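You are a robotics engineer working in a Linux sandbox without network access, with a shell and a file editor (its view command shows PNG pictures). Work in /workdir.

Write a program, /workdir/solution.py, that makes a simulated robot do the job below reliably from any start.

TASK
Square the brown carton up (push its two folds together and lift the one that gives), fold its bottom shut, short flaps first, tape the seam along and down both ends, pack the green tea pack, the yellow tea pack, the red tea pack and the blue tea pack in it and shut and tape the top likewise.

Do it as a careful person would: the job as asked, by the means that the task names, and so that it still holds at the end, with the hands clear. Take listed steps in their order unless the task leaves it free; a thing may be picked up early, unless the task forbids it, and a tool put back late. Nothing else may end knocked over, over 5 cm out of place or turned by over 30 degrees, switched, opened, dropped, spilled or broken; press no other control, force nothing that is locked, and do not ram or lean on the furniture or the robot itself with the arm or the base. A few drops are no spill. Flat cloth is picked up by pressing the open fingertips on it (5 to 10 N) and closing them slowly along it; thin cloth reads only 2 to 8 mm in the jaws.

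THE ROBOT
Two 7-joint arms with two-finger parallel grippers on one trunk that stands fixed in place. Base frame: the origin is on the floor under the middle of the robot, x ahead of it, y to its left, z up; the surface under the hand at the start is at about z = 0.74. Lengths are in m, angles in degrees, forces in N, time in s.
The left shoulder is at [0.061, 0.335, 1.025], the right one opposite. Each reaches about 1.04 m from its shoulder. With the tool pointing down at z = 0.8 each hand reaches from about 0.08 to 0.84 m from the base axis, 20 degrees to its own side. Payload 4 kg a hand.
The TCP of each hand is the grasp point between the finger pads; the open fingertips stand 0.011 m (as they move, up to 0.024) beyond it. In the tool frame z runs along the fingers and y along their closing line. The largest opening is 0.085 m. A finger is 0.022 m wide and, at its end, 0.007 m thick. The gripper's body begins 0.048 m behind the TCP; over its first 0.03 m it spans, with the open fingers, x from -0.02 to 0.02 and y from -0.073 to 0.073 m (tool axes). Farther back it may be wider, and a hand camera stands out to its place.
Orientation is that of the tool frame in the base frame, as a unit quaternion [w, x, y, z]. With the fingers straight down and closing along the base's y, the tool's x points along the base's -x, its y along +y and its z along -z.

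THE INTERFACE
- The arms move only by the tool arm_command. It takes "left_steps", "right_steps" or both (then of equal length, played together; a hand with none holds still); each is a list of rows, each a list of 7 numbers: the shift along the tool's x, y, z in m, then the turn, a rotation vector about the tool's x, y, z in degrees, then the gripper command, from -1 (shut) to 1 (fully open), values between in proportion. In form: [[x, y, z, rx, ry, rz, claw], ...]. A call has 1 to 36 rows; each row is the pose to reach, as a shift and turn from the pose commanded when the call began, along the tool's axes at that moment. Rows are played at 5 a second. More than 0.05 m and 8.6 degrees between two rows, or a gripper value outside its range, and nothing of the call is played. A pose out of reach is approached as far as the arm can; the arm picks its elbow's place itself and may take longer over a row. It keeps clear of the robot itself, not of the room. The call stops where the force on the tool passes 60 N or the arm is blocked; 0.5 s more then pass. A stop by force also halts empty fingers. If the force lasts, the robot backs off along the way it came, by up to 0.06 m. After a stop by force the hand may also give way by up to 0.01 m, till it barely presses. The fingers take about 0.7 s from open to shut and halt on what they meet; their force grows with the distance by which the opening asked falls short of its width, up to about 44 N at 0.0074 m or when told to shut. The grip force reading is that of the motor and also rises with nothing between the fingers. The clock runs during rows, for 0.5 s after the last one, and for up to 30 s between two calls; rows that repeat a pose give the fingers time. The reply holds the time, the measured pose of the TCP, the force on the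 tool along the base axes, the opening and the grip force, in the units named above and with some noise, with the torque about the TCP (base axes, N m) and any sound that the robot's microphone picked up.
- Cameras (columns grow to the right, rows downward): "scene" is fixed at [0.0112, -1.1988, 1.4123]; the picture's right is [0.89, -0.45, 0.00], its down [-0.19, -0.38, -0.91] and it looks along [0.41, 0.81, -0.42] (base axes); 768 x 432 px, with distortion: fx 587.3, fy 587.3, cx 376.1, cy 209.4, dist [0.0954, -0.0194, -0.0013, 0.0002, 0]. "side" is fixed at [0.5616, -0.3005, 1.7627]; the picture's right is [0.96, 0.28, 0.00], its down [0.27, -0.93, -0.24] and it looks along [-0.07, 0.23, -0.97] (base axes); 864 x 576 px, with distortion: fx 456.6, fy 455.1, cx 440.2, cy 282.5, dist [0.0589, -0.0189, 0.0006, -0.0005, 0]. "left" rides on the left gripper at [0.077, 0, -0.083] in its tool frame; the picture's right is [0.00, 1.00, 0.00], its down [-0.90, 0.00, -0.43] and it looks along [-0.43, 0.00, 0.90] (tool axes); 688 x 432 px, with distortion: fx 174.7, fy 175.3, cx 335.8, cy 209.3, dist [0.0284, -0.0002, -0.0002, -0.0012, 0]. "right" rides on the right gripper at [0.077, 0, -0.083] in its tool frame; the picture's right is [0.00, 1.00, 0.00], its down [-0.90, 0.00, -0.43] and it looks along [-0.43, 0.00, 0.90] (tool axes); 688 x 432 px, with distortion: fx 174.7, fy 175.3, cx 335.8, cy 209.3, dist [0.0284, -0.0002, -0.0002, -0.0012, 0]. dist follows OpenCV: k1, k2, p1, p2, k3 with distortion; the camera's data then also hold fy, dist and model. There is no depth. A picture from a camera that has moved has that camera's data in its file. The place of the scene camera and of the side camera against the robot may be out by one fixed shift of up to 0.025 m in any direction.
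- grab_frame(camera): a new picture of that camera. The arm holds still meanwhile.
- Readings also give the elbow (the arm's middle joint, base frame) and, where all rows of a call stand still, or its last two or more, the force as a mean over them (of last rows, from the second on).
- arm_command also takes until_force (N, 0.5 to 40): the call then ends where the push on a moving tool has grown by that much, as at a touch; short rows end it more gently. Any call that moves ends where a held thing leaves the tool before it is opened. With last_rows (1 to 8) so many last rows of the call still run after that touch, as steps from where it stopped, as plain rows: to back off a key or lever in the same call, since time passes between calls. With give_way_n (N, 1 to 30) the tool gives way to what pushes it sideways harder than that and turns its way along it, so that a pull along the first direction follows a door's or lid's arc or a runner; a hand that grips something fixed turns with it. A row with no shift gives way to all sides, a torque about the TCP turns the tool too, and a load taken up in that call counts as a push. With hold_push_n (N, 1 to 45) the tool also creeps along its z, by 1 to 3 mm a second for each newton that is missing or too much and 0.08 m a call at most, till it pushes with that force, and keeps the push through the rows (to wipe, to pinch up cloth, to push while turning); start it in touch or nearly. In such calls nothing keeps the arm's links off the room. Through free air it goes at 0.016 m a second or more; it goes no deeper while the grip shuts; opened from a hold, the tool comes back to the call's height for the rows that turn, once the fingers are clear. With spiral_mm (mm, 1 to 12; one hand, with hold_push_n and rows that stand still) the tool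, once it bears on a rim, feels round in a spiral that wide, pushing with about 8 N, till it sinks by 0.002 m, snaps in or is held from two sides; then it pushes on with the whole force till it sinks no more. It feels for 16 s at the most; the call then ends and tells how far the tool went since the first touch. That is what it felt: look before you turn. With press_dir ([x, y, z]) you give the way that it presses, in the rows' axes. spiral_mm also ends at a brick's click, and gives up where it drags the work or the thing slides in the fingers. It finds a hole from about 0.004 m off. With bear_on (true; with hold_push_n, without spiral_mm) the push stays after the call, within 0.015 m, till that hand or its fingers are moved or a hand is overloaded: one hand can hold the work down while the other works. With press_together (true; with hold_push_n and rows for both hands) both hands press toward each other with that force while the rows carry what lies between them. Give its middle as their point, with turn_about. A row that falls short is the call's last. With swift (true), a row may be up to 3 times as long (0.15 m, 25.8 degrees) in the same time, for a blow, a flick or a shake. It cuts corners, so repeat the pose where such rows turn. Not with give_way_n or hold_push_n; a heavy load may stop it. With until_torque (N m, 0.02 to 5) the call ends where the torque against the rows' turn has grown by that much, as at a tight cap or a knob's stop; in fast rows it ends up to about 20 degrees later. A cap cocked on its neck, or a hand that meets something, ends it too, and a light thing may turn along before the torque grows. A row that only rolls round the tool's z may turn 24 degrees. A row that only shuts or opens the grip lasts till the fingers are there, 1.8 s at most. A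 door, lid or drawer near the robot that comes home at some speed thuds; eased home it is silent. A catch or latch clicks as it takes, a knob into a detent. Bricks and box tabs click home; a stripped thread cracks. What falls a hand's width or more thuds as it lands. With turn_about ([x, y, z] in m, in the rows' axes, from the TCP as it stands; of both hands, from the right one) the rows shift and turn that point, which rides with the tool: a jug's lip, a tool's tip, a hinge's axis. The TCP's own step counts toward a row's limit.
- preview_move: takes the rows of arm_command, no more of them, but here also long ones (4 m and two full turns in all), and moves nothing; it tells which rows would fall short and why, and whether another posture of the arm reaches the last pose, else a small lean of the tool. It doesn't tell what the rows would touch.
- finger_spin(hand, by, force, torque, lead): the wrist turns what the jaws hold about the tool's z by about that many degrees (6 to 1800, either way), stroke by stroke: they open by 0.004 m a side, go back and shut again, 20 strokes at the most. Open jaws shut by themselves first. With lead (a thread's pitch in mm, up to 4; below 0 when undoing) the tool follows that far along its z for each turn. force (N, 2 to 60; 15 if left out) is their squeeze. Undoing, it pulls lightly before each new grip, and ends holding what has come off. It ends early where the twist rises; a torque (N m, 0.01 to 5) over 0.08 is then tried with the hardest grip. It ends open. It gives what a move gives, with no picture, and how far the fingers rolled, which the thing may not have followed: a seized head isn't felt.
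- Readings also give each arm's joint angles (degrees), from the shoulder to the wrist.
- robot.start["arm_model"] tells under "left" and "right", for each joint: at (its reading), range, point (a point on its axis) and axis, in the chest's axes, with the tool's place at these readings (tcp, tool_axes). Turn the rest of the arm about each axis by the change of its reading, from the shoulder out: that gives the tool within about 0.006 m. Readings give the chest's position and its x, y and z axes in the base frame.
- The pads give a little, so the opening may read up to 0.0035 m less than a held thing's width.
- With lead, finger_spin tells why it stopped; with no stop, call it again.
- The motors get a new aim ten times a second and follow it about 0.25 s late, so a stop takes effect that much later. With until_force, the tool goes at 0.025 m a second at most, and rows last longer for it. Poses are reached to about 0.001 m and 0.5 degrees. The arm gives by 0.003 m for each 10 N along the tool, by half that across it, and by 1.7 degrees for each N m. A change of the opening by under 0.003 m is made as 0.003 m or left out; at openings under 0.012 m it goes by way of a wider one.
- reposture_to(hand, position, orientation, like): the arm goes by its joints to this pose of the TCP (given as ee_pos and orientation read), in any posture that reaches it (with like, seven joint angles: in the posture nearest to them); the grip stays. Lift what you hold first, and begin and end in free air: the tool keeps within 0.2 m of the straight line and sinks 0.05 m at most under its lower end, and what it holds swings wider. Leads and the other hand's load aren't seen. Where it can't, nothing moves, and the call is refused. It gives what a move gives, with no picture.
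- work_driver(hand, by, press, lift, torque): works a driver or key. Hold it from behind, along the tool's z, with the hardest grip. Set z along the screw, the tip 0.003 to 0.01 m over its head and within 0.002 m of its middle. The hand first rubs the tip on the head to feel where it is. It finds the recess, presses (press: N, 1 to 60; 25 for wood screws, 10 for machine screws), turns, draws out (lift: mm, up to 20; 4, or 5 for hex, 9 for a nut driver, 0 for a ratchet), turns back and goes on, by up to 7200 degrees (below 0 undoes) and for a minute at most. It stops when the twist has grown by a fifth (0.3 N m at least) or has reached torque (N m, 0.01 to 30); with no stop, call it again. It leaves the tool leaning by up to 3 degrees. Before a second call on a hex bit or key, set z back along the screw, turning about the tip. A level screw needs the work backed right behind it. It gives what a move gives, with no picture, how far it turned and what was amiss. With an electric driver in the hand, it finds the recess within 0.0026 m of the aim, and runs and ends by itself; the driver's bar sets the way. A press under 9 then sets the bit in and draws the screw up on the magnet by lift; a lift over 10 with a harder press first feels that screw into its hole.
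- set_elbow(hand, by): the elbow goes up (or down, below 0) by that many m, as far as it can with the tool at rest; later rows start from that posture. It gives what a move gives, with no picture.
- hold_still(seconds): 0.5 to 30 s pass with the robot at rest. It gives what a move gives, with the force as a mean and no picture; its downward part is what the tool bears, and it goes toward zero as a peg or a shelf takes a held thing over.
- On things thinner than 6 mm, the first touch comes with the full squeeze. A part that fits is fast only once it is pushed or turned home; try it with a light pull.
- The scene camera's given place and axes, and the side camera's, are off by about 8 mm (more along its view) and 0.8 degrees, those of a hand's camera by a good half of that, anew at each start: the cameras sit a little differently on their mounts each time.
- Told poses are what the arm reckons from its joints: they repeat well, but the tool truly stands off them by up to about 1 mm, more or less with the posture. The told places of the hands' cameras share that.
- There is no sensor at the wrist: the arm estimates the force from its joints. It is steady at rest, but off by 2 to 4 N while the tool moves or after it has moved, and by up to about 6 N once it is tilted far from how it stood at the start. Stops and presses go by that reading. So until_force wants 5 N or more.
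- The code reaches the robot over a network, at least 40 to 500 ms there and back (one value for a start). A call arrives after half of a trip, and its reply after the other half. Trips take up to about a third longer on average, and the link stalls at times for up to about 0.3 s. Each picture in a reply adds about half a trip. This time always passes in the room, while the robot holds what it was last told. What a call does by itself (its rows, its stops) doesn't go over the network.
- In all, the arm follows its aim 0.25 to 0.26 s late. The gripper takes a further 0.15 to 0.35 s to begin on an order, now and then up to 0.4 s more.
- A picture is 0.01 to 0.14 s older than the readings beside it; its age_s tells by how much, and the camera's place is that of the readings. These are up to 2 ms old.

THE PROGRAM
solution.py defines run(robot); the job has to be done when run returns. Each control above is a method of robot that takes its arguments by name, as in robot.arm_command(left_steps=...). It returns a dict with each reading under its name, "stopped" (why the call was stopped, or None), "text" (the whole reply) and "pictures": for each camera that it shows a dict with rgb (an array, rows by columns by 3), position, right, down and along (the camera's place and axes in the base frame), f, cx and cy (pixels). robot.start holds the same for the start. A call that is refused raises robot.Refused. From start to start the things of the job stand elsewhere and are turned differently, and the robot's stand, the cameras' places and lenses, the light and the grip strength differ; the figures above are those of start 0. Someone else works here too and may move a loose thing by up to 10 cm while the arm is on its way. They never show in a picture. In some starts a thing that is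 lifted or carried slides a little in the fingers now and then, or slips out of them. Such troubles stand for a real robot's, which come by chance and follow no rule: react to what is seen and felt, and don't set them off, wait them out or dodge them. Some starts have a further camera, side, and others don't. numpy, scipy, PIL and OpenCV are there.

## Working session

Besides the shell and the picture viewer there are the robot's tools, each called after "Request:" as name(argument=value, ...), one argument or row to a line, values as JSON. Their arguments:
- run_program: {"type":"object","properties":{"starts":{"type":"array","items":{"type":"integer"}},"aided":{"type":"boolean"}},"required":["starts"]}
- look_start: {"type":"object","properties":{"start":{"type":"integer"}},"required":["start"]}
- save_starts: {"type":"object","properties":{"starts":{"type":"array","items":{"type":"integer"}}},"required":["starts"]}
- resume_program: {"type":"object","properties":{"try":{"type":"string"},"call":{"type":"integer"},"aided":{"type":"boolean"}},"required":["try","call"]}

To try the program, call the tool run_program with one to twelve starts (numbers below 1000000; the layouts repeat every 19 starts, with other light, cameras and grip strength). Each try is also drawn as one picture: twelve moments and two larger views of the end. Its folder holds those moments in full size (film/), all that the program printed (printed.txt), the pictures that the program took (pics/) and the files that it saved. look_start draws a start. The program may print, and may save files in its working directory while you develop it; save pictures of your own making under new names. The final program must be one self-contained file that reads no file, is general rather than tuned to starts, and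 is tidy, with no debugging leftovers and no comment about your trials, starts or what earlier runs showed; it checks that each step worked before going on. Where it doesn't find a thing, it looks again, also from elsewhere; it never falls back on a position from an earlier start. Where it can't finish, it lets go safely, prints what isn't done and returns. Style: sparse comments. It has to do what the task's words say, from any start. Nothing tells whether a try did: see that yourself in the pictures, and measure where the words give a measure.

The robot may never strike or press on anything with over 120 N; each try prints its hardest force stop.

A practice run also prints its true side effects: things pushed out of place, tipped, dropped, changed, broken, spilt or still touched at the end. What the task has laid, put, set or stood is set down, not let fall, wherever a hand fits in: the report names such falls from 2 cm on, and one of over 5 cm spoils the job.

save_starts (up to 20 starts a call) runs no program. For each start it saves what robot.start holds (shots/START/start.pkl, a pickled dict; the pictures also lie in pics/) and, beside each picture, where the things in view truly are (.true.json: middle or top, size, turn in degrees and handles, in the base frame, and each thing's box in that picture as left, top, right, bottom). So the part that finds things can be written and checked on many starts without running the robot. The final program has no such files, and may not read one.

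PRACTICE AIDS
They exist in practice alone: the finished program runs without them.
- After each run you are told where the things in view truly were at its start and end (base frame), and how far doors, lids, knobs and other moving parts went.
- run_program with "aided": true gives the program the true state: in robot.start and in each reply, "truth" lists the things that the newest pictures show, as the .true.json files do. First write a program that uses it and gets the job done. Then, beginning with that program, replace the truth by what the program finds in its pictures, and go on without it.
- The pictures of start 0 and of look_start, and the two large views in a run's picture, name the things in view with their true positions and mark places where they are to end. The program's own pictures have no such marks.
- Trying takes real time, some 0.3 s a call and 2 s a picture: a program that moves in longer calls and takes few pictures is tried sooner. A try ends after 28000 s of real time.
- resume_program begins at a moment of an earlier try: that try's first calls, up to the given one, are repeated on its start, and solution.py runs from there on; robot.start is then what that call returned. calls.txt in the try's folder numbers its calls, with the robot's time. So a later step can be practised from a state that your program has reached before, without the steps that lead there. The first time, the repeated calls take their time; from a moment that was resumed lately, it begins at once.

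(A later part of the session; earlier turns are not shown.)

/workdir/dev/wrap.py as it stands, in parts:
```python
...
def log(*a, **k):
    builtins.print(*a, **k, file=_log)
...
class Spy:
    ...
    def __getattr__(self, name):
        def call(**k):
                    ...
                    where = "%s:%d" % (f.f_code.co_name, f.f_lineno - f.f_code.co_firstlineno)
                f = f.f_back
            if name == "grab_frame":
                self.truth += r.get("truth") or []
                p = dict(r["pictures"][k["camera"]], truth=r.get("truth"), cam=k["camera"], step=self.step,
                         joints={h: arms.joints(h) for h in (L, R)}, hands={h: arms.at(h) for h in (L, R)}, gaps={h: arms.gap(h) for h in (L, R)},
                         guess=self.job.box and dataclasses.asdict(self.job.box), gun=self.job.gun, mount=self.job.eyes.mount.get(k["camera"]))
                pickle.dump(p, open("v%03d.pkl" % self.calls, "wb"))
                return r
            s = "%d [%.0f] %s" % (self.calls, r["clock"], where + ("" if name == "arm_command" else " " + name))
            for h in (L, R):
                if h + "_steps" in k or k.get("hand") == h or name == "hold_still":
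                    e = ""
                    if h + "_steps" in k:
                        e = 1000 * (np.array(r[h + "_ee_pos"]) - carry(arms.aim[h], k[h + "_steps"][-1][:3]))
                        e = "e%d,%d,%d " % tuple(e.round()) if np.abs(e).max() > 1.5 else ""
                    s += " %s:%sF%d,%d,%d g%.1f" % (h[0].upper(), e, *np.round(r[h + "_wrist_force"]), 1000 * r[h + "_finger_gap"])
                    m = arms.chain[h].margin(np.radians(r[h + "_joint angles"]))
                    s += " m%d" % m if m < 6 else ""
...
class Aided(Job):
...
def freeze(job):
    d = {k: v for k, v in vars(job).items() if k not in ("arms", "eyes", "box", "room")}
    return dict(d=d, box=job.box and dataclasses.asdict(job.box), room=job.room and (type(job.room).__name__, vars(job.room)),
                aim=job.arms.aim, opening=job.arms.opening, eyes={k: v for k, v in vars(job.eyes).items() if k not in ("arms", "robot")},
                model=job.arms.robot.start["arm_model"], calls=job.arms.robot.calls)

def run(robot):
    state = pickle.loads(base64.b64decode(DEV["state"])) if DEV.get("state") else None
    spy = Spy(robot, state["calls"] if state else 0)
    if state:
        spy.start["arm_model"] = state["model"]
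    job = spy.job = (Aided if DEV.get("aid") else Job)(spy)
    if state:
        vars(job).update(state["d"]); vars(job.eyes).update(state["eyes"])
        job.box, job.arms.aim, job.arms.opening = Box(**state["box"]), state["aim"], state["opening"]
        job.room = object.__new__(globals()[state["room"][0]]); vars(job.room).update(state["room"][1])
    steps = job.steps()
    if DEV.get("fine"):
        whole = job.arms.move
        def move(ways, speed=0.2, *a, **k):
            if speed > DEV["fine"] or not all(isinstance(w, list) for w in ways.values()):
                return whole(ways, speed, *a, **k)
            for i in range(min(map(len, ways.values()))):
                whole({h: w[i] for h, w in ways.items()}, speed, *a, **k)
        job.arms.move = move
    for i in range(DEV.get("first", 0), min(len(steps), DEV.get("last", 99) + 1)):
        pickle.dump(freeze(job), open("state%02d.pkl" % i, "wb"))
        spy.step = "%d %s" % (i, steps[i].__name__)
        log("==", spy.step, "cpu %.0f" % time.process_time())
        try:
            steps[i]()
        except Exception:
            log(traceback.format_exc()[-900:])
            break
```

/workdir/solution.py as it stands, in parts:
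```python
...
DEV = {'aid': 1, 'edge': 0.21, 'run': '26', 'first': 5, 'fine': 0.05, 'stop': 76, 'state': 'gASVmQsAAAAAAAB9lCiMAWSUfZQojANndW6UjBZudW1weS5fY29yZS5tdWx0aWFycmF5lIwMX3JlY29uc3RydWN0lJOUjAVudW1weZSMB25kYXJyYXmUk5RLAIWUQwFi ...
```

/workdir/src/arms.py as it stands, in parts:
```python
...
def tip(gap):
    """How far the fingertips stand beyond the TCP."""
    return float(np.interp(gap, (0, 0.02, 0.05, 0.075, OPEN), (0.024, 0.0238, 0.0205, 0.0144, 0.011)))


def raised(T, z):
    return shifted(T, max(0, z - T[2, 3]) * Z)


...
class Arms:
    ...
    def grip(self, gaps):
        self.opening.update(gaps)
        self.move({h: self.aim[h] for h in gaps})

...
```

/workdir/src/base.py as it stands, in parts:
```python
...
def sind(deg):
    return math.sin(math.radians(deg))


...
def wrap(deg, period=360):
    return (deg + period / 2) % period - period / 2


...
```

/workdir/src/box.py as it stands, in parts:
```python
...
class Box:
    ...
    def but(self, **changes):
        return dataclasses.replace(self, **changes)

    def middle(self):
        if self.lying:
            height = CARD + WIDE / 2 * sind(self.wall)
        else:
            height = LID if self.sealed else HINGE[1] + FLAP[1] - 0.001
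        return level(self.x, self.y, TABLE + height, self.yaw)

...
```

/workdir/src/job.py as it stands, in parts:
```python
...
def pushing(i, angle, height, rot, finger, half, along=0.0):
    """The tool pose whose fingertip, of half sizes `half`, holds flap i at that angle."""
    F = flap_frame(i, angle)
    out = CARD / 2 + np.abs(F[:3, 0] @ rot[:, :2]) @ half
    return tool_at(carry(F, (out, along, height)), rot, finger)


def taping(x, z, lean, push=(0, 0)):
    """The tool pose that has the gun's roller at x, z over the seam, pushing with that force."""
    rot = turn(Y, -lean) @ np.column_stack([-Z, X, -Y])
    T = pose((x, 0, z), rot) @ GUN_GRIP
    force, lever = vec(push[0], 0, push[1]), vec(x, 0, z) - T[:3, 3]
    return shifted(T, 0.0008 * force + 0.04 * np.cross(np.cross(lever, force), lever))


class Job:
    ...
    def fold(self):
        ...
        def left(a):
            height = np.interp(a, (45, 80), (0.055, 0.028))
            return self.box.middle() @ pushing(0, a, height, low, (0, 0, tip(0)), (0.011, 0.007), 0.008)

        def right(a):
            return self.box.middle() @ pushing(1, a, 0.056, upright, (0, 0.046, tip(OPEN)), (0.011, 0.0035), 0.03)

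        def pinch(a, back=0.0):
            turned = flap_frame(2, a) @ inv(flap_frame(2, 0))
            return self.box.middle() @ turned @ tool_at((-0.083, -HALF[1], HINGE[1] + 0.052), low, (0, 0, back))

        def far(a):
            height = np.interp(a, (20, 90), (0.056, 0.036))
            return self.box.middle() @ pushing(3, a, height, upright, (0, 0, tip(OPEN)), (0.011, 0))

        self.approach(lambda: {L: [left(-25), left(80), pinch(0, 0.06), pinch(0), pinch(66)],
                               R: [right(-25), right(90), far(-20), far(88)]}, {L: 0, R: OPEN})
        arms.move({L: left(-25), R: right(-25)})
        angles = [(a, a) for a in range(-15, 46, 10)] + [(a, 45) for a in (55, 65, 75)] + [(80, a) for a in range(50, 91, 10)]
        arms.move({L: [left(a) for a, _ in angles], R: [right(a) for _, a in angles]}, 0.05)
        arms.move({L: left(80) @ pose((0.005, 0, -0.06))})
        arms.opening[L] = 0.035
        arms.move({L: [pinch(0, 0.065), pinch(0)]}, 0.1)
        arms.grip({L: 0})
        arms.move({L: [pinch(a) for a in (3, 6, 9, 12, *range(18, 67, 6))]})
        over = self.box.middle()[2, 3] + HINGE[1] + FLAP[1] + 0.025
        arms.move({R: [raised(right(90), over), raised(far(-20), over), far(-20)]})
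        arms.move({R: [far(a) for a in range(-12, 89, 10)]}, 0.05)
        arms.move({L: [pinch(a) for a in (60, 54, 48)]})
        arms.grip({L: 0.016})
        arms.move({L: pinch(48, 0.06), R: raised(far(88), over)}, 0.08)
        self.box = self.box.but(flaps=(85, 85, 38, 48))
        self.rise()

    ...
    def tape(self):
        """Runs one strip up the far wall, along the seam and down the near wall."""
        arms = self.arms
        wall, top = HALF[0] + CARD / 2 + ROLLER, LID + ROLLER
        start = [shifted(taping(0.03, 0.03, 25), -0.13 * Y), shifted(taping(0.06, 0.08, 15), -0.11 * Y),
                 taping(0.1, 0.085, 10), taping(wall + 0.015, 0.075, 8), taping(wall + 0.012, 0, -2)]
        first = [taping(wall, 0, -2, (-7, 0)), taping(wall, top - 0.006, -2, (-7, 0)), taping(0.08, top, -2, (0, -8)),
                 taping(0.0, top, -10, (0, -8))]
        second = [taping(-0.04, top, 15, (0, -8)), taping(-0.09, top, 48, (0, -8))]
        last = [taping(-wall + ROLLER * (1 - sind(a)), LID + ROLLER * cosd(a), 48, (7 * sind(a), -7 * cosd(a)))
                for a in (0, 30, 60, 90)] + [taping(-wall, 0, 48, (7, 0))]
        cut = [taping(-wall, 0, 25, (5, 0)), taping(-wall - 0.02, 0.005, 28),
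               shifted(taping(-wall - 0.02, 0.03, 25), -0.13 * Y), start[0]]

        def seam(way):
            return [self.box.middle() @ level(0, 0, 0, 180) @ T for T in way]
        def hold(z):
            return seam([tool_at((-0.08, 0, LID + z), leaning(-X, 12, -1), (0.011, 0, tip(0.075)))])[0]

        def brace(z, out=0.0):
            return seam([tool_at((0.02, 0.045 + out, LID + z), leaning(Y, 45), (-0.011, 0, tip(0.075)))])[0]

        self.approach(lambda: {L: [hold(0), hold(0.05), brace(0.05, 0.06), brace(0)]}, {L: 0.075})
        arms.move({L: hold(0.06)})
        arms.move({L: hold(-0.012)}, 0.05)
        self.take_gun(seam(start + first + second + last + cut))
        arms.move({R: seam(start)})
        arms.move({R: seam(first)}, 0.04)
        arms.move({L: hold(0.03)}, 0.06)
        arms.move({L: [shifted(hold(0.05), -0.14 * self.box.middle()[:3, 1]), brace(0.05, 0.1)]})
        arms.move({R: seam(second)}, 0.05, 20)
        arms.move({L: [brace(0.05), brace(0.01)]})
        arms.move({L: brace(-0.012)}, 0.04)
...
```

```bash
cd /workdir && cat lib.py mont.py; ls runs | tail; cat exp/e10.py | head -120
```

```text
import glob, os, pickle, json
for _f in ['base','kin','cam']:
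    exec(open(f'/workdir/src/{_f}.py').read())
np.set_printoptions(precision=4, suppress=True, linewidth=170)
from PIL import Image, ImageDraw
def load(f): return pickle.load(open(f,'rb'))
def plane(v,F,x0,x1,y0,y1,res):
    xs=np.arange(x0,x1,res); ys=np.arange(y1,y0,-res)
    g=np.stack([*np.meshgrid(xs,ys),np.zeros((len(ys),len(xs)))],-1)
    return v.sample(carry(F,g))
def grid(im,x0,x1,y0,y1,res,step=0.01):
    im=im.copy()
    for x in np.arange(np.ceil(x0/step),x1/step):
        for y in np.arange(np.ceil(y0/step),y1/step):
            big=(x%5==0 and y%5==0)
            cv2.circle(im,(int(round((x*step-x0)/res)),int(round((y1-y*step)/res))),2 if big else 1,(0,255,255) if big else (255,255,255),-1)
            if big: cv2.putText(im,f'{x*step*1000:.0f},{y*step*1000:.0f}',(int((x*step-x0)/res)+3,int((y1-y*step)/res)-3),0,0.35,(0,255,255))
    return im
def save(im,f='/workdir/tmp/a.png'): Image.fromarray(np.clip(im,0,255).astype(np.uint8)).save(f)
_d=load('/workdir/shots/0/start.pkl')
CH={h:Chain(_d['arm_model'][h],pose(_d['chest position'])) for h in (L,R)}
Q0={h:np.radians(_d[h+'_joint angles']) for h in (L,R)}
def sind(a): return math.sin(math.radians(a))
def cosd(a): return math.cos(math.radians(a))
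def tool_at(point, rot, local): return pose(np.array(point) - rot @ np.array(local), rot)
def bestq(h,path):
    best=(-1,None)
    for q in CH[h].postures(path[0],Q0[h]):
        if CH[h].margin(q)<=best[0]: continue
        e,w,m=CH[h].follow(path,q)
        if w<1e-3 and m>best[0]: best=(m,q)
    return best
def leaning(to, deg, cam=1):
    to = unit(to)
    return turn(np.cross(Z, to), deg) @ aim(-Z, -cam * to)
def gun_at(p, way, lean):
    side = np.cross(-Z, -way)
    return pose(p, turn(np.cross(Z, way), lean) @ np.column_stack([-Z, -way, side]))
HAND=np.array([(0,s*.045,0,.012) for s in (1,-1)]+[(0,s*.053,-.045,.021) for s in (1,-1)]+[(0,s*.035,-.07,.022) for s in (1,-1)]+[(.06,s*.028,-.16,.025) for s in (1,-1)]+[(0,0,-.075,.03),(0,0,-.11,.042),(0,0,-.15,.042),(0,0,-.19,.04),(0,0,-.23,.04),(0,0,-.27,.045),(0,0,-.31,.055),(.083,0,-.097,.022),(-.045,0,-.115,.027)])
GUN=np.array([(-.275,.031,0,.028),(-.23,.031,0,.025),(-.185,.031,0,.025),(-.1,.057,0,.058),(-.04,.01,0,.03),(0,0,0,.027)])
def put(T,S): return np.column_stack([carry(T,S[:,:3]),S[:,3]])
def balls(h,q):
    T,p,a=CH[h].forward(q)
    t=np.linspace(0,1,6)[1:-1,None]
    arm=np.vstack([np.c_[p[1]+(p[3]-p[1])*t,[.05]*4],np.c_[p[3]+(p[5]-p[3])*t,[.045]*4],[[*p[1],.07],[*p[3],.07],[*p[0],.05]]])
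    return np.vstack([put(T,HAND),arm])
def gapof(A,B):
    return (np.linalg.norm(A[:,None,:3]-B[None,:,:3],axis=2)-A[:,None,3]-B[None,:,3]).min()
def track(h,path,q):
    out=[]
    for T in path:
        q,m=CH[h].solve(T,q,8)
        if m>1e-3: return None
        out.append(q)
    return out
def stretch(h,T):
    return np.linalg.norm(T[:3,3]-0.31*T[:3,2]-CH[h].points[1])
import sys,pickle,glob,os
from PIL import Image, ImageDraw
# usage: mont.py out cols scale [crop=l,t,r,b] files...
out,cols,scale=sys.argv[1],int(sys.argv[2]),float(sys.argv[3])
crop=None; ims=[]
for f in sys.argv[4:]:
    if f.startswith('crop='):
        crop=tuple(map(int,f[5:].split(','))) if f[5:] else None; continue
    im=Image.fromarray(pickle.load(open(f,'rb'))['rgb']) if f.endswith('.pkl') else Image.open(f).convert('RGB')
    if crop: im=im.crop(crop)
    im=im.resize((int(im.width*scale),int(im.height*scale)),Image.LANCZOS)
    ImageDraw.Draw(im).text((3,3),os.path.basename(f),fill=(255,255,0))
    ims.append(im)
w=max(i.width for i in ims);h=max(i.height for i in ims)
M=Image.new('RGB',(w*min(cols,len(ims)),h*((len(ims)+cols-1)//cols)))
for i,im in enumerate(ims): M.paste(im,(i%cols*w,i//cols*h))
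M.save(out)
018_start18
019_start18
020_start18
021_start18
022_start18
023_start18
024_start18
025_start18
026_start16
027_start16

def run(robot):
    b = Bot(robot)
    b.go(left=shifted(b.cmd[L], vec(0, 0.1, 0.05)), right=shifted(b.cmd[R], vec(0, -0.1, 0.05)))
    state(b, "", ("side", "scene"))
    W = level(box_frame(b))
    def push(s, a):
        r = np.interp(a, (20, 90), (0.058, 0.035))
        p = vec(0, s * (0.0718 - r * sind(a) + 0.002 * cosd(a) + 0.008), 0.0505 + r * cosd(a) + 0.002 * sind(a) + 0.005)
        return W @ tool_at(p, leaning((-1, -0.7, 0), 35) if s < 0 else leaning((1, 0.2, 0), 30), (0, 0, tip(0)))
    mid = lambda z: W @ tool_at((0, 0.03, 0.0488 + z), aim(-Z, Y), (0, 0, 0.011))
    def pinch(a, back=0):
        return W @ about((0, -0.0718, 0.0505), X, -a) @ tool_at((-0.083, -0.0718, 0.0505 + 0.052), leaning(-X, 65), (0, 0, back))
    prepare(b, L, [shifted(pinch(0, 0.07), 0.05 * Z), pinch(0, 0.07), pinch(0), pinch(35), pinch(70)], 0.03)
    prepare(b, R, [mid(0.12), mid(0)], 0.085)
    b.go(right=mid(0.03)); b.go(right=mid(0), speed=0.05); now(b, "short held")
    b.go(left=[pinch(0, 0.07), pinch(0)], speed=0.1); b.go(lgap=0.0); now(b, "pinched")
    for A in (range(2, 13, 2), range(15, 41, 5), range(45, 66, 5)):
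        b.go(left=[pinch(a) for a in A]); now(b, A[-1]); b.show("", (L,))
    state(b, "", ("scene", "side"))
    b.go(right=mid(0.12)); now(b, "off")
    def sweep(h, A):
        b.go(**{h: [push(-1 if h == L else 1, a) for a in A]}, speed=0.05); now(b, A[-1])
    prepare(b, R, [shifted(push(1, -20), 0.07 * Z), push(1, -20), push(1, 45), push(1, 90)], 0.0)
    sweep(R, range(-20, 21, 5)); sweep(R, range(25, 46, 5)); sweep(R, range(50, 91, 5))
    b.go(lgap=0.012); b.go(left=pinch(60, 0.06), speed=0.1); now(b, "out")
    prepare(b, L, [shifted(push(-1, 20), 0.03 * Z), push(-1, 45), push(-1, 90)], 0.0)
    sweep(L, range(20, 91, 5))
    def both(A):
        b.go(left=[push(-1, a) for a in A], right=[push(1, a) for a in A], speed=0.05); now(b, A[-1])
    both([80, 70, 60, 50, 40, 30])
    b.go(left=shifted(b.cmd[L], vec(0, 0.05, 0.08)), right=shifted(b.cmd[R], vec(0, -0.1, 0.1)))
    hold = lambda z: W @ tool_at((-0.06, 0, 0.0523 + z), leaning((-1, 0, 0), 45), (-0.011, 0, tip(0.075)))
    prepare(b, L, [hold(0.08), hold(0)], 0.075)
    b.go(left=hold(0.001), speed=0.05); now(b, "held")
    b.go(left=hold(-0.002), speed=0.05); now(b, "held")
    grip = pose((-0.2, 0.031, 0.0), turn(Y, -55) @ aim(-Z, X))
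    g = lambda x, z, lean: W @ gun_at((x, 0, z), -X, lean) @ grip
    take_gun(b, grip, [g(0.16, 0.0, -15), g(0.11, 0.06, -15), g(0, 0.06, 0)])
    state(b, "", ("scene", "side", "right", "left"))
```

```bash
cd /workdir && ./lg 27 | head -50; cat exp/e7.py | head -60; ls last/ last/film | head -40
```

```text
runs/027_start16
== 5 fold cpu 1
57 [100] approach:4 L:F4,-2,0 g0.0 R:F0,-2,1 g84.7 | 0.430 -0.278 y-98.4 w90.5 f[-0 -0 0 0]
60 [102] fold:22 L:F3,-2,0 g0.0 R:F1,-1,0 g84.7 | 0.430 -0.278 y-98.4 w90.5 f[-0 -0 0 0]
61 [103] fold:24 L:F3,-2,-2 g0.0 R:F0,-1,0 g84.7 | 0.430 -0.278 y-98.4 w90.5 f[-0 -0 0 0]
62 [104] fold:24 L:F2,0,-1 g0.0 R:F0,0,-1 g84.7 | 0.430 -0.278 y-98.4 w90.5 f[-0 -0 0 0]
63 [106] fold:24 L:F1,1,-1 g0.0 R:F0,-2,-1 g85.1 | 0.430 -0.278 y-98.5 w90.6 f[5 4 0 0]
64 [107] fold:24 L:F3,2,1 g0.0 R:F-1,-4,-1 g85.1 | 0.429 -0.278 y-97.7 w97.5 f[14 11 0 0]
65 [108] fold:24 L:F2,4,-1 g0.0 R:e0,-2,0 F0,-6,1 g85.1 | 0.429 -0.278 y-96.0 w99.6 f[24 18 -0 -2]
66 [109] fold:24 L:e1,2,2 F3,6,2 g0.0 R:e1,-2,0 F0,-6,2 g85.1 | 0.430 -0.279 y-94.9 w99.1 f[30 29 -2 -2]
67 [110] fold:24 L:e1,2,3 F2,5,2 g0.0 R:e0,-2,1 F0,-6,2 g85.1 | 0.430 -0.279 y-94.5 w98.3 f[38 39 -4 -3]
68 [111] fold:24 L:e0,0,7 F4,1,8 g0.0 R:F0,-5,2 g85.1 | 0.430 -0.279 y-94.3 w97.9 f[46 40 -4 -5]
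69 [112] fold:24 L:e0,-1,9 F1,2,10 g0.0 R:F1,-5,2 g85.1 | 0.430 -0.279 y-94.3 w97.9 f[51 40 -4 -6]
70 [113] fold:24 L:e0,-2,11 F1,1,14 g0.0 R:F1,-5,1 g85.1 | 0.430 -0.279 y-94.3 w97.8 f[53 40 -4 -7]
71 [114] fold:24 L:e-1,-2,11 F0,0,14 g0.0 R:e1,-2,2 F2,-6,3 g85.1 | 0.431 -0.279 y-93.9 w97.4 f[55 44 -4 -7]
72 [115] fold:24 L:e-1,-2,10 F0,0,13 g0.0 R:e1,-2,3 F2,-7,3 g85.7 | 0.432 -0.279 y-93.4 w96.9 f[55 53 -6 -6]
73 [116] fold:24 L:e-1,-2,9 F1,0,12 g0.0 R:e1,-2,6 F2,-6,9 g86.8 | 0.432 -0.279 y-92.9 w96.2 f[58 61 -7 -6]
74 [117] fold:24 L:e-1,-2,7 F2,0,8 g0.0 R:e2,-3,7 F2,-10,14 g86.1 | 0.432 -0.277 y-93.1 w94.5 f[65 70 -6 -4]
75 [118] fold:24 L:e-1,0,3 F3,3,3 g0.0 R:e1,-4,6 F0,-11,12 g87.2 | 0.432 -0.273 y-93.9 w93.0 f[74 80 -3 -2]
76 [119] fold:25 L:F2,-1,0 g0.0 | 0.432 -0.266 y-94.0 w92.7 f[52 82 -2 -2]
Traceback (most recent call last):
  File "solution.py", line 904, in run
    steps[i]()
    ~~~~~~~~^^
  File "solution.py", line 661, in fold
    arms.move({L: [pinch(0, 0.065), pinch(0)]}, 0.1)
    ~~~~~~~~~^^^^^^^^^^^^^^^^^^^^^^^^^^^^^^^^^^^^^^^
  File "solution.py", line 895, in move
    return whole(ways, speed, *a, **k)
  File "solution.py", line 283, in move
    self.last = self.robot.arm_command(**steps, **options)
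                ~~~~~~~~~~~~~~~~~~~~~~^^^^^^^^^^^^^^^^^^^^
  File "solution.py", line 809, in call
    raise SystemError("stop")
SystemError: stop


def run(robot):
    b = Bot(robot)
    b.go(right=shifted(b.cmd[R], vec(0, -0.08, 0.05)))
    state(b, "", ("side", "scene"))
    W = level(box_frame(b))
    roll(b, W, -90, 55, 0.1225 + 0.001 - 0.0735)
    state(b, "", ("side", "scene"))
    W = level(box_frame(b))
    def push(s, a, r=0.055):
        tilt = np.interp(a, (0, 60, 90, 135), (45, 25, 15, 10))
        p = vec(s * (0.1018 - r * sind(a) + 0.002 * cosd(a)), 0, 0.047 + r * cosd(a) + 0.002 * sind(a))
        return W @ tool_at(p, turn(Y, tilt * s) @ aim(-Z, s * X), (np.interp(a, (70, 90), (-0.011, 0.011)), 0, tip(0.04)))
    travel(b, left=shifted(push(-1, -20), 0.05 * Z), right=shifted(push(1, -20), 0.05 * Z), lgap=0.04, rgap=0.04)
    def sweep(A, r=0.055):
        b.go(left=[push(-1, a, r) for a in A], right=[push(1, a, r) for a in A], speed=0.05); now(b, A[-1])
    sweep(range(-20, 46, 5)); sweep(range(50, 91, 5), 0.045); state(b, "", ("scene", "side"))
    sweep(range(90, 10, -10), 0.045); wait(b, 2); now(b, "rest")
    sweep(range(20, 91, 10), 0.045); wait(b, 15); sweep(range(90, 10, -10), 0.045)
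    sweep(range(20, 101, 10), 0.045)
    for a in (110, 120, 130, 140):
        sweep([a - 5, a], 0.045)
        if b.force(L)[2] > 12:
            break
    b.show()
    state(b, "", ("scene", "side"))
    b.go(left=shifted(b.cmd[L], 0.1 * Z), right=shifted(b.cmd[R], 0.1 * Z), speed=0.05); now(b, "rest")
    wait(b, 10); now(b, "rest")
    state(b, "", ("scene", "side"))
last/:
calls.txt
film
film.png
log.txt
pics
printed.txt
solution.py
state05.pkl
v058.pkl
v059.pkl

last/film:
00_0s.png
01_12s.png
02_18s.png
03_30s.png
04_42s.png
05_57s.png
06_63s.png
07_78s.png
08_93s.png
09_106s.png
10_112s.png
11_121s.png
```

```bash
cd /workdir && python3 - <<'E'
s=open('src/job.py').read()
s=s.replace("""            height = np.interp(a, (45, 80), (0.055, 0.028))
            return self.box.middle() @ pushing(0, a, height, low, (0, 0, tip(0)), (0.011, 0.007), 0.008)""","""            height = 0.036 / sind(max(a, 43))
            return self.box.middle() @ pushing(0, a, height, low, (0, 0, tip(0)), (0.011, 0.007), -0.02)""")
s=s.replace("(0.011, 0.0035), 0.03)","(0.011, 0.0035), 0.02)")
s=s.replace("[(a, 45) for a in (55, 65, 75)] + [(80, a) for a in range(50, 91, 10)]","[(a, 45) for a in (55, 65, 75, 85)] + [(90, a) for a in range(52, 93, 10)]")
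s=s.replace("left(80)","left(90)")
open('src/job.py','w').write(s)
E
./mk aid=1 edge=0.21 run=26 first=5 last=6 fine=0.05
```

```text
resume runs/026_start16 call 56
```

Request:
resume_program(
  try="026_start16",
  call=56,
  aided=true,
)

```text
start 16: the program ran to its end; ended at 169 s after 53 calls; force stops 0; side effects: none; picture: runs/028_start16/film.png
truly, at the start (base frame, m): brown carton middle [0.39, -0.14, 0.742], turned -86.0 degrees; tea pack middle [0.247, 0.161, 0.78], turned -179.0 degrees; brown carton inside top [0.346, -0.143, 0.813], turned -86.0 degrees; tea pack middle [0.561, 0.134, 0.78], turned -102.0 degrees; tea pack middle [0.245, 0.012, 0.78], turned -16.0 degrees; tea pack middle [0.381, 0.081, 0.78], turned 77.0 degrees; brown carton left wall middle [0.388, -0.11, 0.748], turned to 2.0 degrees (shut 90.0, open 0.0); brown carton left top flap middle [0.47, -0.103, 0.748], turned to 0.0 degrees (shut 90.0, open 0.0); brown carton front top flap middle [0.477, -0.133, 0.742], turned to 0.0 degrees (shut 90.0, open 0.0); brown carton back wall middle [0.401, -0.279, 0.751], turned to 178.0 degrees (shut 90.0, open 0.0); brown carton back top flap middle [0.487, -0.272, 0.751], turned to 0.0 degrees (shut 90.0, open 0.0); brown carton left bottom flap middle [0.306, -0.116, 0.748], turned to 0.0 degrees (shut 90.0, open 0.0); brown carton front bottom flap middle [0.304, -0.146, 0.742], turned to 0.0 degrees (shut 90.0, open 0.0); brown carton right wall middle [0.404, -0.309, 0.744], turned to 2.0 degrees (shut 90.0, open 0.0); brown carton right top flap middle [0.486, -0.303, 0.744], turned to -0.0 degrees (shut 90.0, open 0.0); brown carton back bottom flap middle [0.315, -0.286, 0.751], turned to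 0.0 degrees (shut 90.0, open 0.0)
truly, at the end (base frame, m): brown carton middle [0.357, -0.136, 0.861], turned -152.0 degrees; tea pack middle [0.247, 0.161, 0.78], turned -179.0 degrees; brown carton inside top [0.391, -0.2, 0.906], turned -152.0 degrees; tea pack middle [0.561, 0.134, 0.78], turned -102.0 degrees; tea pack middle [0.245, 0.012, 0.78], turned -16.0 degrees; tea pack middle [0.381, 0.081, 0.78], turned 77.0 degrees; brown carton front bottom flap middle [0.367, -0.155, 0.941], turned to 35.5 degrees (shut 90.0, open 0.0); brown carton back bottom flap middle [0.413, -0.244, 0.94], turned to 39.2 degrees (shut 90.0, open 0.0); brown carton back wall middle [0.424, -0.264, 0.861], turned to 90.2 degrees (shut 90.0, open 0.0); brown carton right bottom flap middle [0.332, -0.231, 0.911], turned to 85.7 degrees (shut 90.0, open 0.0); brown carton left bottom flap middle [0.449, -0.169, 0.911], turned to 85.3 degrees (shut 90.0, open 0.0); brown carton right wall middle [0.3, -0.247, 0.861], turned to 89.8 degrees (shut 90.0, open 0.0); brown carton left wall middle [0.481, -0.153, 0.861], turned to 89.8 degrees (shut 90.0, open 0.0); brown carton front top flap middle [0.357, -0.136, 0.775], turned to 0.4 degrees (shut 90.0, open 0.0); brown carton back top flap middle [0.423, -0.263, 0.775], turned to 1.3 degrees (shut 90.0, open 0.0); brown carton right top flap middle [0.3, -0.247, 0.779], turned to 0.1 degrees (shut 90.0, open 0.0)
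truly, parts that move: brown carton left wall turns from 90 (shut) to 0 (open) degrees: 2 at the start, 2 to 90.5 on the way, 89.8 at the end; brown carton left top flap turns from 90 (shut) to 0 (open) degrees: 0 at the start, 0 to 0 on the way, -0 at the end; brown carton front top flap turns from 90 (shut) to 0 (open) degrees: 0 at the start, 0 to 2.8 on the way, 0.4 at the end; brown carton back wall turns from 90 (shut) to 0 (open) degrees: 178 at the start, 89.5 to 178 on the way, 90.2 at the end; brown carton back top flap turns from 90 (shut) to 0 (open) degrees: 0 at the start, -0.4 to 3.2 on the way, 1.3 at the end; brown carton left bottom flap turns from 90 (shut) to 0 (open) degrees: 0 at the start, 0 to 89.8 on the way, 85.3 at the end; brown carton front bottom flap turns from 90 (shut) to 0 (open) degrees: 0 at the start, -0.2 to 66.3 on the way, 35.5 at the end; brown carton right wall turns from 90 (shut) to 0 (open) degrees: 2 at the start, 2 to 90.5 on the way, 89.8 at the end
```

```bash
cd /workdir && ./lg
```

```text
runs/028_start16
== 5 fold cpu 1
57 [100] approach:4 L:F3,-1,-1 g0.0 R:F0,-1,1 g84.7 | 0.430 -0.278 y-98.4 w90.5 f[-0 -0 0 0]
60 [102] fold:22 L:F2,-2,0 g0.0 R:F0,-1,0 g84.7 | 0.430 -0.278 y-98.4 w90.5 f[-0 -0 0 0]
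61 [103] fold:24 L:F3,-2,-1 g0.0 R:F0,-1,-1 g84.7 | 0.430 -0.278 y-98.4 w90.5 f[-0 -0 0 0]
62 [104] fold:24 L:F2,-3,-2 g0.0 R:F1,-1,0 g84.7 | 0.430 -0.278 y-98.4 w90.5 f[-0 -0 0 0]
63 [105] fold:24 L:F3,2,-2 g0.0 R:F0,-3,0 g85.1 | 0.430 -0.278 y-98.7 w89.9 f[5 4 0 0]
64 [106] fold:24 L:e1,2,0 F4,3,-1 g0.0 R:F-2,-5,-1 g85.1 | 0.431 -0.278 y-98.6 w89.8 f[14 13 0 0]
65 [107] fold:24 L:e1,2,-1 F3,4,0 g0.0 R:e0,-2,0 F0,-6,0 g85.1 | 0.431 -0.277 y-98.9 w89.9 f[25 20 0 0]
66 [108] fold:24 L:e2,2,1 F3,5,1 g0.0 R:e0,-2,0 F-1,-5,0 g85.1 | 0.431 -0.280 y-99.0 w90.0 f[29 33 0 0]
67 [109] fold:24 L:e1,1,3 F4,3,4 g0.0 R:F0,-4,1 g85.1 | 0.431 -0.280 y-99.0 w90.0 f[39 43 0 0]
68 [110] fold:24 L:e1,0,5 F3,0,8 g0.0 R:F0,-4,1 g85.1 | 0.431 -0.280 y-99.1 w90.0 f[46 44 0 0]
69 [111] fold:24 L:e1,-1,5 F3,0,7 g0.0 R:F0,-4,1 g85.1 | 0.430 -0.280 y-99.2 w90.0 f[56 44 0 0]
70 [112] fold:24 L:e1,-1,5 F3,-1,6 g0.0 R:F0,-3,2 g85.1 | 0.430 -0.280 y-99.3 w90.0 f[65 44 0 0]
71 [112] fold:24 L:e0,-2,5 F2,-3,6 g0.0 R:F0,-3,2 g85.1 | 0.430 -0.280 y-99.3 w90.0 f[76 44 0 0]
72 [113] fold:24 L:e0,-1,5 F2,-2,5 g0.0 R:F1,-3,2 g85.1 | 0.431 -0.280 y-98.9 w89.7 f[81 50 0 0]
73 [114] fold:24 L:e0,-2,4 F3,-2,5 g0.0 R:F1,-4,3 g85.1 | 0.431 -0.280 y-98.9 w89.8 f[82 60 0 0]
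74 [115] fold:24 L:e0,-2,4 F2,-2,5 g0.0 R:F1,-4,4 g85.1 | 0.430 -0.280 y-99.0 w89.9 f[82 70 0 0]
75 [116] fold:24 L:e0,-2,4 F3,-1,5 g0.0 R:F0,-3,3 g85.1 | 0.430 -0.279 y-99.0 w89.9 f[82 80 0 0]
76 [117] fold:24 L:F2,-2,1 g0.0 R:e0,0,2 F0,-1,5 g85.7 | 0.431 -0.279 y-98.7 w89.8 f[90 89 0 0]
77 [119] fold:25 L:F3,-2,-1 g0.0 | 0.431 -0.279 y-98.9 w89.8 f[90 90 0 0]
78 [122] fold:27 L:F2,0,-2 g34.8 | 0.431 -0.279 y-98.9 w89.8 f[90 90 0 0]
79 [123] fold:28 L:F4,-1,-1 g3.6 | 0.431 -0.279 y-98.6 w89.7 f[90 90 -0 0]
80 [126] fold:29 L:F2,0,1 g3.6 | 0.430 -0.279 y-98.6 w89.5 f[90 89 65 0]
81 [128] fold:31 R:F1,0,1 g84.7 | 0.430 -0.279 y-98.6 w89.5 f[88 88 65 0]
82 [129] fold:32 R:F1,0,1 g84.7 | 0.430 -0.279 y-98.6 w89.5 f[88 88 65 0]
83 [130] fold:32 R:F-1,0,-1 g84.7 | 0.430 -0.279 y-98.6 w89.5 f[88 88 65 0]
84 [131] fold:32 R:F3,-2,-1 g84.7 | 0.428 -0.279 y-98.8 w89.5 f[88 88 65 6]
85 [132] fold:32 R:e2,-1,1 F5,-2,0 g84.7 | 0.426 -0.279 y-99.0 w89.5 f[88 88 66 11]
86 [133] fold:32 R:e3,-1,2 F6,-3,3 g85.1 | 0.425 -0.278 y-99.1 w89.6 f[88 88 66 20]
87 [134] fold:32 R:e2,-1,3 F5,-1,3 g85.7 | 0.425 -0.278 y-99.0 w89.6 f[88 88 66 30]
88 [135] fold:32 R:e2,0,4 F4,0,4 g85.7 | 0.426 -0.278 y-99.0 w89.6 f[88 88 66 41]
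89 [136] fold:32 R:e1,1,4 F2,-1,6 g85.7 | 0.427 -0.278 y-99.1 w89.6 f[88 88 66 52]
90 [137] fold:32 R:e0,1,4 F0,-2,8 g85.7 | 0.429 -0.279 y-99.1 w89.6 f[88 88 65 64]
91 [138] fold:32 R:e-1,0,3 F-1,0,7 g85.7 | 0.429 -0.279 y-99.0 w89.4 f[88 89 65 74]
92 [138] fold:32 R:e-1,0,3 F-2,-2,7 g85.7 | 0.430 -0.279 y-98.7 w89.2 f[89 89 65 84]
93 [140] fold:33 L:F3,-1,-2 g3.6 | 0.429 -0.279 y-98.7 w89.2 f[89 89 48 84]
94 [141] fold:34 L:F2,-2,-3 g16.0 | 0.430 -0.279 y-98.5 w89.2 f[89 89 41 84]
95 [143] fold:35 L:F3,-1,-2 g16.0 R:F0,-1,0 g85.1 | 0.425 -0.261 y-110.2 w89.6 f[86 86 37 43]
96 [145] fold:37 L:F3,0,-2 g16.0 R:F-1,0,-1 g84.7 | 0.424 -0.261 y-109.8 w89.6 f[86 86 36 42]
== 6 to_tape cpu 1
97 [147] approach:4 L:F3,-1,-2 g16.0 | 0.424 -0.261 y-109.8 w89.6 f[86 86 36 42]
98 [154] approach:4 reposture_to L:F4,0,1 g16.0 | 0.424 -0.261 y-109.8 w89.6 f[86 86 36 42]
99 [156] approach:4 L:F0,0,0 g60.4 R:F0,0,1 g60.0 | 0.424 -0.261 y-109.8 w89.6 f[86 86 36 42]
102 [158] approach:4 L:F0,-1,0 g60.4 R:F1,-1,-1 g60.0 | 0.424 -0.261 y-109.8 w89.6 f[86 86 36 42]
105 [161] handle:2 L:F2,0,0 g60.4 R:F0,-1,0 g60.0 | 0.423 -0.261 y-109.8 w89.6 f[86 86 36 42]
106 [162] handle:3 L:e-8,1,1 F-8,4,2 g60.8 R:e6,-3,1 F11,-5,0 g60.0 | 0.423 -0.262 y-109.9 w89.6 f[86 86 36 42]
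107 [165] handle:4 L:e-3,5,0 F-3,11,3 g61.2 R:e5,-7,2 F7,-11,-1 g60.4 | 0.391 -0.201 y-152.0 w89.8 f[85 86 36 39]
108 [167] handle:5 L:F2,0,-1 g60.4 R:F0,1,0 g60.0 | 0.391 -0.200 y-152.4 w89.8 f[85 86 36 39]
109 [169] handle:7 L:F2,-1,-2 g60.4 R:F-2,0,0 g60.0 | 0.390 -0.200 y-152.4 w89.8 f[85 86 36 39]
```

```bash
cd /workdir && python3 - <<'E'
s=open('src/job.py').read()
s=s.replace("""        arms.move({L: [pinch(a) for a in (60, 54, 48)]})
        arms.grip({L: 0.016})
        arms.move({L: pinch(48, 0.06), R: raised(far(88), over)}, 0.08)
        self.box = self.box.but(flaps=(85, 85, 38, 48))""","""        arms.move({L: [pinch(a) for a in (59, 52, 45, 38)]})
        arms.grip({L: 0.028})
        arms.move({L: pinch(38, 0.06)}, 0.08)
        arms.move({R: [far(a) for a in (70, 55, 40, 25)]}, 0.08)
        self.box = self.box.but(flaps=(86, 86, 36, 42))""")
open('src/job.py','w').write(s)
s=open('dev/wrap.py').read()
s=s.replace("""    for i in range(DEV.get("first", 0), min(len(steps), DEV.get("last", 99) + 1)):
        pickle.dump(freeze(job), open("state%02d.pkl" % i, "wb"))
""","""    for i in range(DEV.get("first", 0), len(steps)):
        pickle.dump(freeze(job), open("state%02d.pkl" % i, "wb"))
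        if i > DEV.get("last", 99):
            break
""")
open('dev/wrap.py','w').write(s)
E
./mk aid=1 edge=0.21 run=26 first=5 last=7
```

```text
resume runs/026_start16 call 56
```

Request:
resume_program(
  try="026_start16",
  call=56,
  aided=true,
)

```text
start 16: the program ran to its end; ended at 221 s after 55 calls; force stops 0; side effects: carton front top is still touched; picture: runs/029_start16/film.png
truly, at the start (base frame, m): brown carton middle [0.39, -0.14, 0.742], turned -86.0 degrees; tea pack middle [0.247, 0.161, 0.78], turned -179.0 degrees; brown carton inside top [0.346, -0.143, 0.813], turned -86.0 degrees; tea pack middle [0.561, 0.134, 0.78], turned -102.0 degrees; tea pack middle [0.245, 0.012, 0.78], turned -16.0 degrees; tea pack middle [0.381, 0.081, 0.78], turned 77.0 degrees; brown carton left wall middle [0.388, -0.11, 0.748], turned to 2.0 degrees (shut 90.0, open 0.0); brown carton left top flap middle [0.47, -0.103, 0.748], turned to 0.0 degrees (shut 90.0, open 0.0); brown carton front top flap middle [0.477, -0.133, 0.742], turned to 0.0 degrees (shut 90.0, open 0.0); brown carton back wall middle [0.401, -0.279, 0.751], turned to 178.0 degrees (shut 90.0, open 0.0); brown carton back top flap middle [0.487, -0.272, 0.751], turned to 0.0 degrees (shut 90.0, open 0.0); brown carton left bottom flap middle [0.306, -0.116, 0.748], turned to 0.0 degrees (shut 90.0, open 0.0); brown carton front bottom flap middle [0.304, -0.146, 0.742], turned to 0.0 degrees (shut 90.0, open 0.0); brown carton right wall middle [0.404, -0.309, 0.744], turned to 2.0 degrees (shut 90.0, open 0.0); brown carton right top flap middle [0.486, -0.303, 0.744], turned to -0.0 degrees (shut 90.0, open 0.0); brown carton back bottom flap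 middle [0.315, -0.286, 0.751], turned to 0.0 degrees (shut 90.0, open 0.0)
truly, at the end (base frame, m): brown carton middle [0.192, -0.23, 0.861], turned -148.0 degrees; tea pack middle [0.247, 0.161, 0.78], turned -179.0 degrees; brown carton inside top [0.23, -0.291, 0.906], turned -148.0 degrees; tea pack middle [0.561, 0.134, 0.78], turned -102.0 degrees; tea pack middle [0.245, 0.012, 0.78], turned -16.0 degrees; tea pack middle [0.381, 0.081, 0.78], turned 77.0 degrees; brown carton left bottom flap middle [0.286, -0.256, 0.91], turned to 86.8 degrees (shut 90.0, open 0.0); brown carton left wall middle [0.317, -0.238, 0.861], turned to 89.9 degrees (shut 90.0, open 0.0); brown carton front bottom flap middle [0.207, -0.253, 0.935], turned to 50.7 degrees (shut 90.0, open 0.0); brown carton back bottom flap middle [0.253, -0.329, 0.935], turned to 50.7 degrees (shut 90.0, open 0.0); brown carton left top flap middle [0.317, -0.238, 0.779], turned to -0.0 degrees (shut 90.0, open 0.0); brown carton back wall middle [0.268, -0.352, 0.861], turned to 90.1 degrees (shut 90.0, open 0.0); brown carton right bottom flap middle [0.174, -0.326, 0.91], turned to 86.8 degrees (shut 90.0, open 0.0); red tape gun middle [0.556, -0.124, 0.767], turned -119.0 degrees; brown carton front top flap middle [0.192, -0.23, 0.775], turned to 0.8 degrees (shut 90.0, open 0.0); brown carton back top flap middle [0.267, -0.352, 0.775], turned to 0.9 degrees (shut 90.0, open 0.0)
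truly, parts that move: brown carton left wall turns from 90 (shut) to 0 (open) degrees: 2 at the start, 2 to 90.5 on the way, 89.9 at the end; brown carton left top flap turns from 90 (shut) to 0 (open) degrees: 0 at the start, 0 to 0 on the way, -0 at the end; brown carton front top flap turns from 90 (shut) to 0 (open) degrees: 0 at the start, 0 to 1.6 on the way, 0.8 at the end; brown carton back wall turns from 90 (shut) to 0 (open) degrees: 178 at the start, 89.5 to 178 on the way, 90.1 at the end; brown carton back top flap turns from 90 (shut) to 0 (open) degrees: 0 at the start, -0.2 to 4.1 on the way, 0.9 at the end; brown carton left bottom flap turns from 90 (shut) to 0 (open) degrees: 0 at the start, 0 to 89.7 on the way, 86.8 at the end; brown carton front bottom flap turns from 90 (shut) to 0 (open) degrees: 0 at the start, -0.5 to 90 on the way, 50.7 at the end; brown carton right wall turns from 90 (shut) to 0 (open) degrees: 2 at the start, 2 to 90.5 on the way, 89.9 at the end
```

```bash
cd /workdir && ./lg . fold:33
```

```text
runs/029_start16
68 [124] fold:33 L:F3,-2,-2 g3.6 | 0.430 -0.279 y-98.3 w89.4 f[89 89 38 84]
69 [125] fold:34 L:F2,-1,-3 g27.9 | 0.430 -0.279 y-98.2 w89.4 f[89 89 36 84]
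70 [127] fold:35 L:F3,0,-1 g27.9 | 0.431 -0.279 y-98.2 w89.4 f[89 89 36 84]
71 [128] fold:36 R:F0,-1,0 g84.7 | 0.423 -0.278 y-98.2 w89.4 f[86 87 36 45]
72 [129] fold:38 L:F2,0,-2 g27.9 R:F0,0,0 g84.7 | 0.423 -0.278 y-98.2 w89.4 f[86 87 36 45]
== 6 to_tape cpu 1
73 [131] approach:4 L:F2,-1,-2 g27.9 | 0.423 -0.278 y-98.2 w89.4 f[86 87 36 45]
74 [139] approach:4 reposture_to L:F1,-1,1 g27.9 | 0.423 -0.278 y-98.2 w89.4 f[86 87 36 45]
75 [141] approach:4 L:F0,-1,0 g60.0 R:F-1,1,0 g60.0 | 0.423 -0.278 y-98.2 w89.4 f[86 87 36 45]
78 [143] handle:2 L:F1,-1,0 g60.0 R:F1,-1,0 g60.0 | 0.423 -0.278 y-98.2 w89.4 f[86 87 36 45]
79 [144] handle:3 L:e-8,-1,1 F-8,3,2 g60.4 R:e5,-2,1 F8,-2,0 g60.0 | 0.422 -0.280 y-98.2 w89.6 f[86 86 36 43]
80 [148] handle:4 L:e-3,5,0 F-4,11,1 g60.8 R:e5,-7,2 F7,-13,1 g60.4 | 0.391 -0.201 y-152.1 w89.8 f[86 86 36 40]
81 [149] handle:5 L:F2,-1,-1 g60.0 R:F0,0,0 g60.0 | 0.390 -0.200 y-152.5 w89.8 f[86 86 36 40]
82 [151] handle:7 L:F2,0,-1 g60.0 R:F0,0,0 g60.0 | 0.390 -0.200 y-152.5 w89.8 f[86 86 36 40]
== 7 tape cpu 2
83 [154] approach:4 L:F3,0,0 g74.9 | 0.390 -0.200 y-152.5 w89.8 f[86 86 36 40]
86 [155] tape:24 L:F0,1,0 g74.9 | 0.390 -0.200 y-152.5 w89.8 f[86 86 36 40]
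87 [158] tape:25 L:e1,-1,9 F-2,0,13 g79.2 | 0.391 -0.201 y-152.7 w89.9 f[90 90 89 90]
88 [160] take_gun:5 R:F0,0,0 g60.0 | 0.391 -0.201 y-152.7 w89.9 f[90 90 89 90]
89 [165] take_gun:5 reposture_to R:F0,0,0 g60.0 | 0.391 -0.201 y-152.7 w89.9 f[90 90 90 90]
90 [166] take_gun:5 R:F1,1,1 g60.0 | 0.390 -0.201 y-152.6 w89.9 f[90 90 90 90]
91 [168] take_gun:6 R:F1,0,0 g60.0 | 0.390 -0.201 y-152.6 w89.9 f[90 90 90 90]
93 [170] take_gun:11 R:F0,-1,0 g60.0 | 0.390 -0.201 y-152.6 w89.9 f[90 90 90 90]
94 [171] take_gun:12 R:F1,-1,0 g22.0 | 0.390 -0.201 y-152.6 w89.9 f[90 90 90 90]
95 [175] take_gun:13 R:F1,-1,-1 g22.0 | 0.390 -0.200 y-152.5 w89.8 f[90 90 90 90]
96 [178] tape:27 R:F-1,1,0 g22.0 | 0.390 -0.200 y-152.5 w89.8 f[90 90 90 90]
97 [183] tape:28 R:e3,1,1 F7,5,0 g37.2 | 0.387 -0.202 y-152.3 w89.8 f[90 90 90 90] off 3mm 2d >heard: rip
98 [184] tape:29 L:F1,0,-2 g73.9 | 0.231 -0.291 y-148.3 w89.9 f[87 87 51 51] >heard: snap, thud >stopped in row 4 (left hand): the held thing left the tool; the commanded pose is now the mea
99 [185] tape:29 L:F1,0,-2 g73.9 | 0.231 -0.291 y-148.3 w89.9 f[87 87 51 51]
100 [190] tape:30 L:F1,-1,-1 g73.9 | 0.231 -0.291 y-148.3 w89.9 f[87 87 51 51]
101 [196] tape:31 R:F0,0,3 g0.0 | 0.231 -0.291 y-148.3 w89.9 f[87 87 51 51]
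102 [198] tape:32 L:F1,-2,0 g73.9 | 0.231 -0.291 y-148.3 w89.9 f[87 87 51 51]
103 [199] tape:33 L:F1,0,2 g73.9 | 0.231 -0.291 y-148.3 w89.9 f[87 87 51 51]
104 [203] tape:34 R:F0,1,4 g0.0 | 0.231 -0.291 y-148.3 w89.9 f[87 87 51 51]
105 [209] tape:35 R:F0,-1,3 g0.0 | 0.230 -0.291 y-148.3 w89.9 f[87 87 51 51]
106 [211] tape:37 L:F1,0,-1 g73.9 | 0.230 -0.291 y-148.3 w89.9 f[87 87 51 51]
107 [215] lay_gun:3 R:e0,2,-1 F0,0,2 g0.0 | 0.230 -0.291 y-148.3 w89.9 f[87 87 51 51]
108 [216] lay_gun:4 R:F-1,-2,2 g0.0 | 0.230 -0.291 y-148.3 w89.9 f[87 87 51 51]
109 [218] lay_gun:5 R:F-1,-1,1 g60.0 | 0.230 -0.291 y-148.3 w89.9 f[87 87 51 51]
110 [219] lay_gun:6 R:F0,0,-1 g60.0 | 0.230 -0.291 y-148.3 w89.9 f[87 87 51 51]
111 [221] lay_gun:7 R:F0,0,-1 g60.0 | 0.230 -0.291 y-148.3 w89.9 f[87 87 51 51]
```

```bash
cd /workdir && ls runs | tail -3 && ls last/film && python3 mont.py tmp/a.png 2 1 last/film/08* last/film/09* last/film/10* last/film/11*
```

```text
027_start16
028_start16
029_start16
00_95s.png
01_100s.png
02_117s.png
03_124s.png
04_131s.png
05_148s.png
06_155s.png
07_175s.png
08_184s.png
09_197s.png
10_221s.png
11_221s.png
```

View /workdir/tmp/a.png

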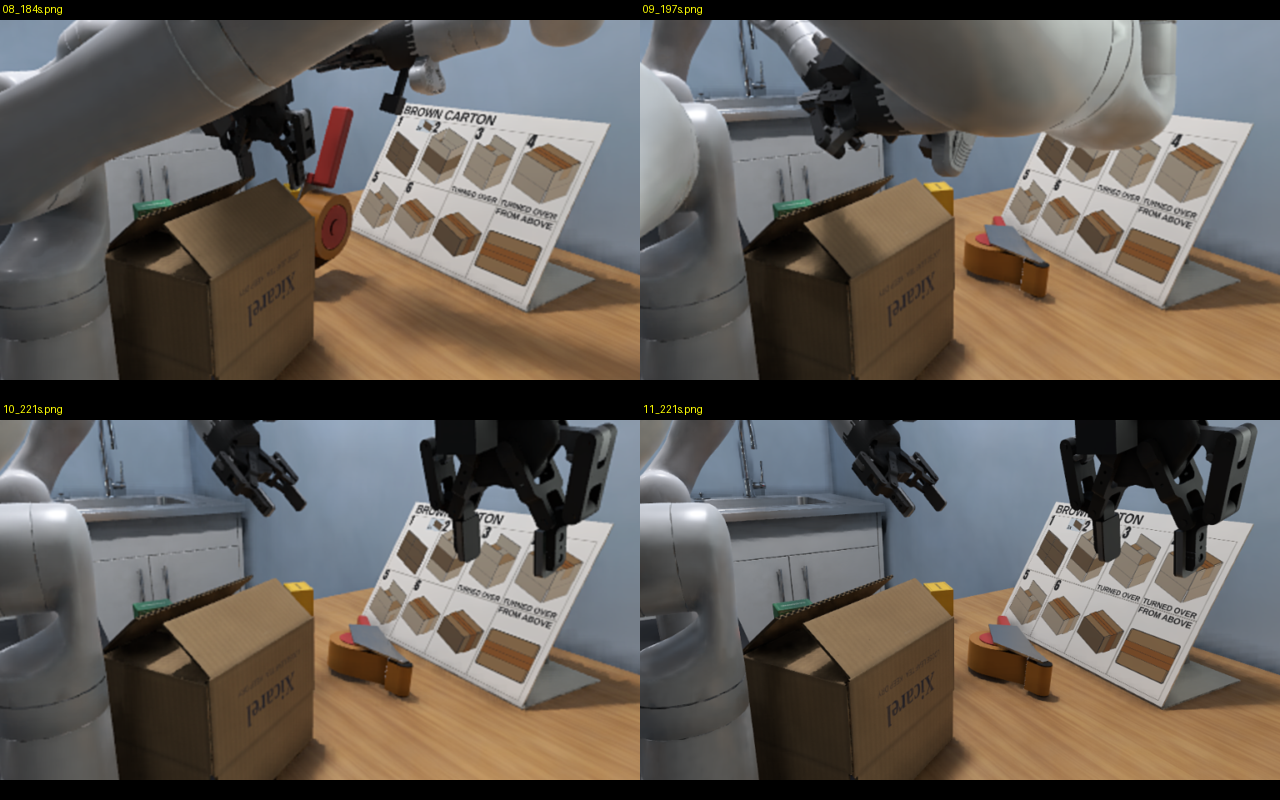

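```bash
cd /workdir && python3 - <<'E'
s=open('src/job.py').read()
s=s.replace("""        first = [taping(wall, 0, -2, (-7, 0)), taping(wall, top - 0.006, -2, (-7, 0)), taping(0.08, top, -2, (0, -8)),
                 taping(0.0, top, -10, (0, -8))]""","""        first = [taping(wall, z, -2, (-6, 0)) for z in (0, 0.02, 0.04, 0.055, top + 0.01)]
        first += [taping(0.095, top + 0.005, -2), taping(0.09, top, -2, (0, -8)), taping(0.045, top, -6, (0, -8)),
                  taping(0.0, top, -10, (0, -8))]""")
s=s.replace("arms.move({L: hold(-0.012)}, 0.05)","arms.move({L: hold(-0.018)}, 0.05)")
open('src/job.py','w').write(s)
s=open('dev/wrap.py').read()
s=s.replace("""            log(s)
            return r
""","""            log(s)
            if "thud" in r["text"] and DEV.get("aid"):
                raise SystemError("thud")
            return r
""")
open('dev/wrap.py','w').write(s)
E
./mk aid=1 edge=0.21 run=29 first=7 last=7 fine=0.08
```

```text
resume runs/029_start16 call 82
```

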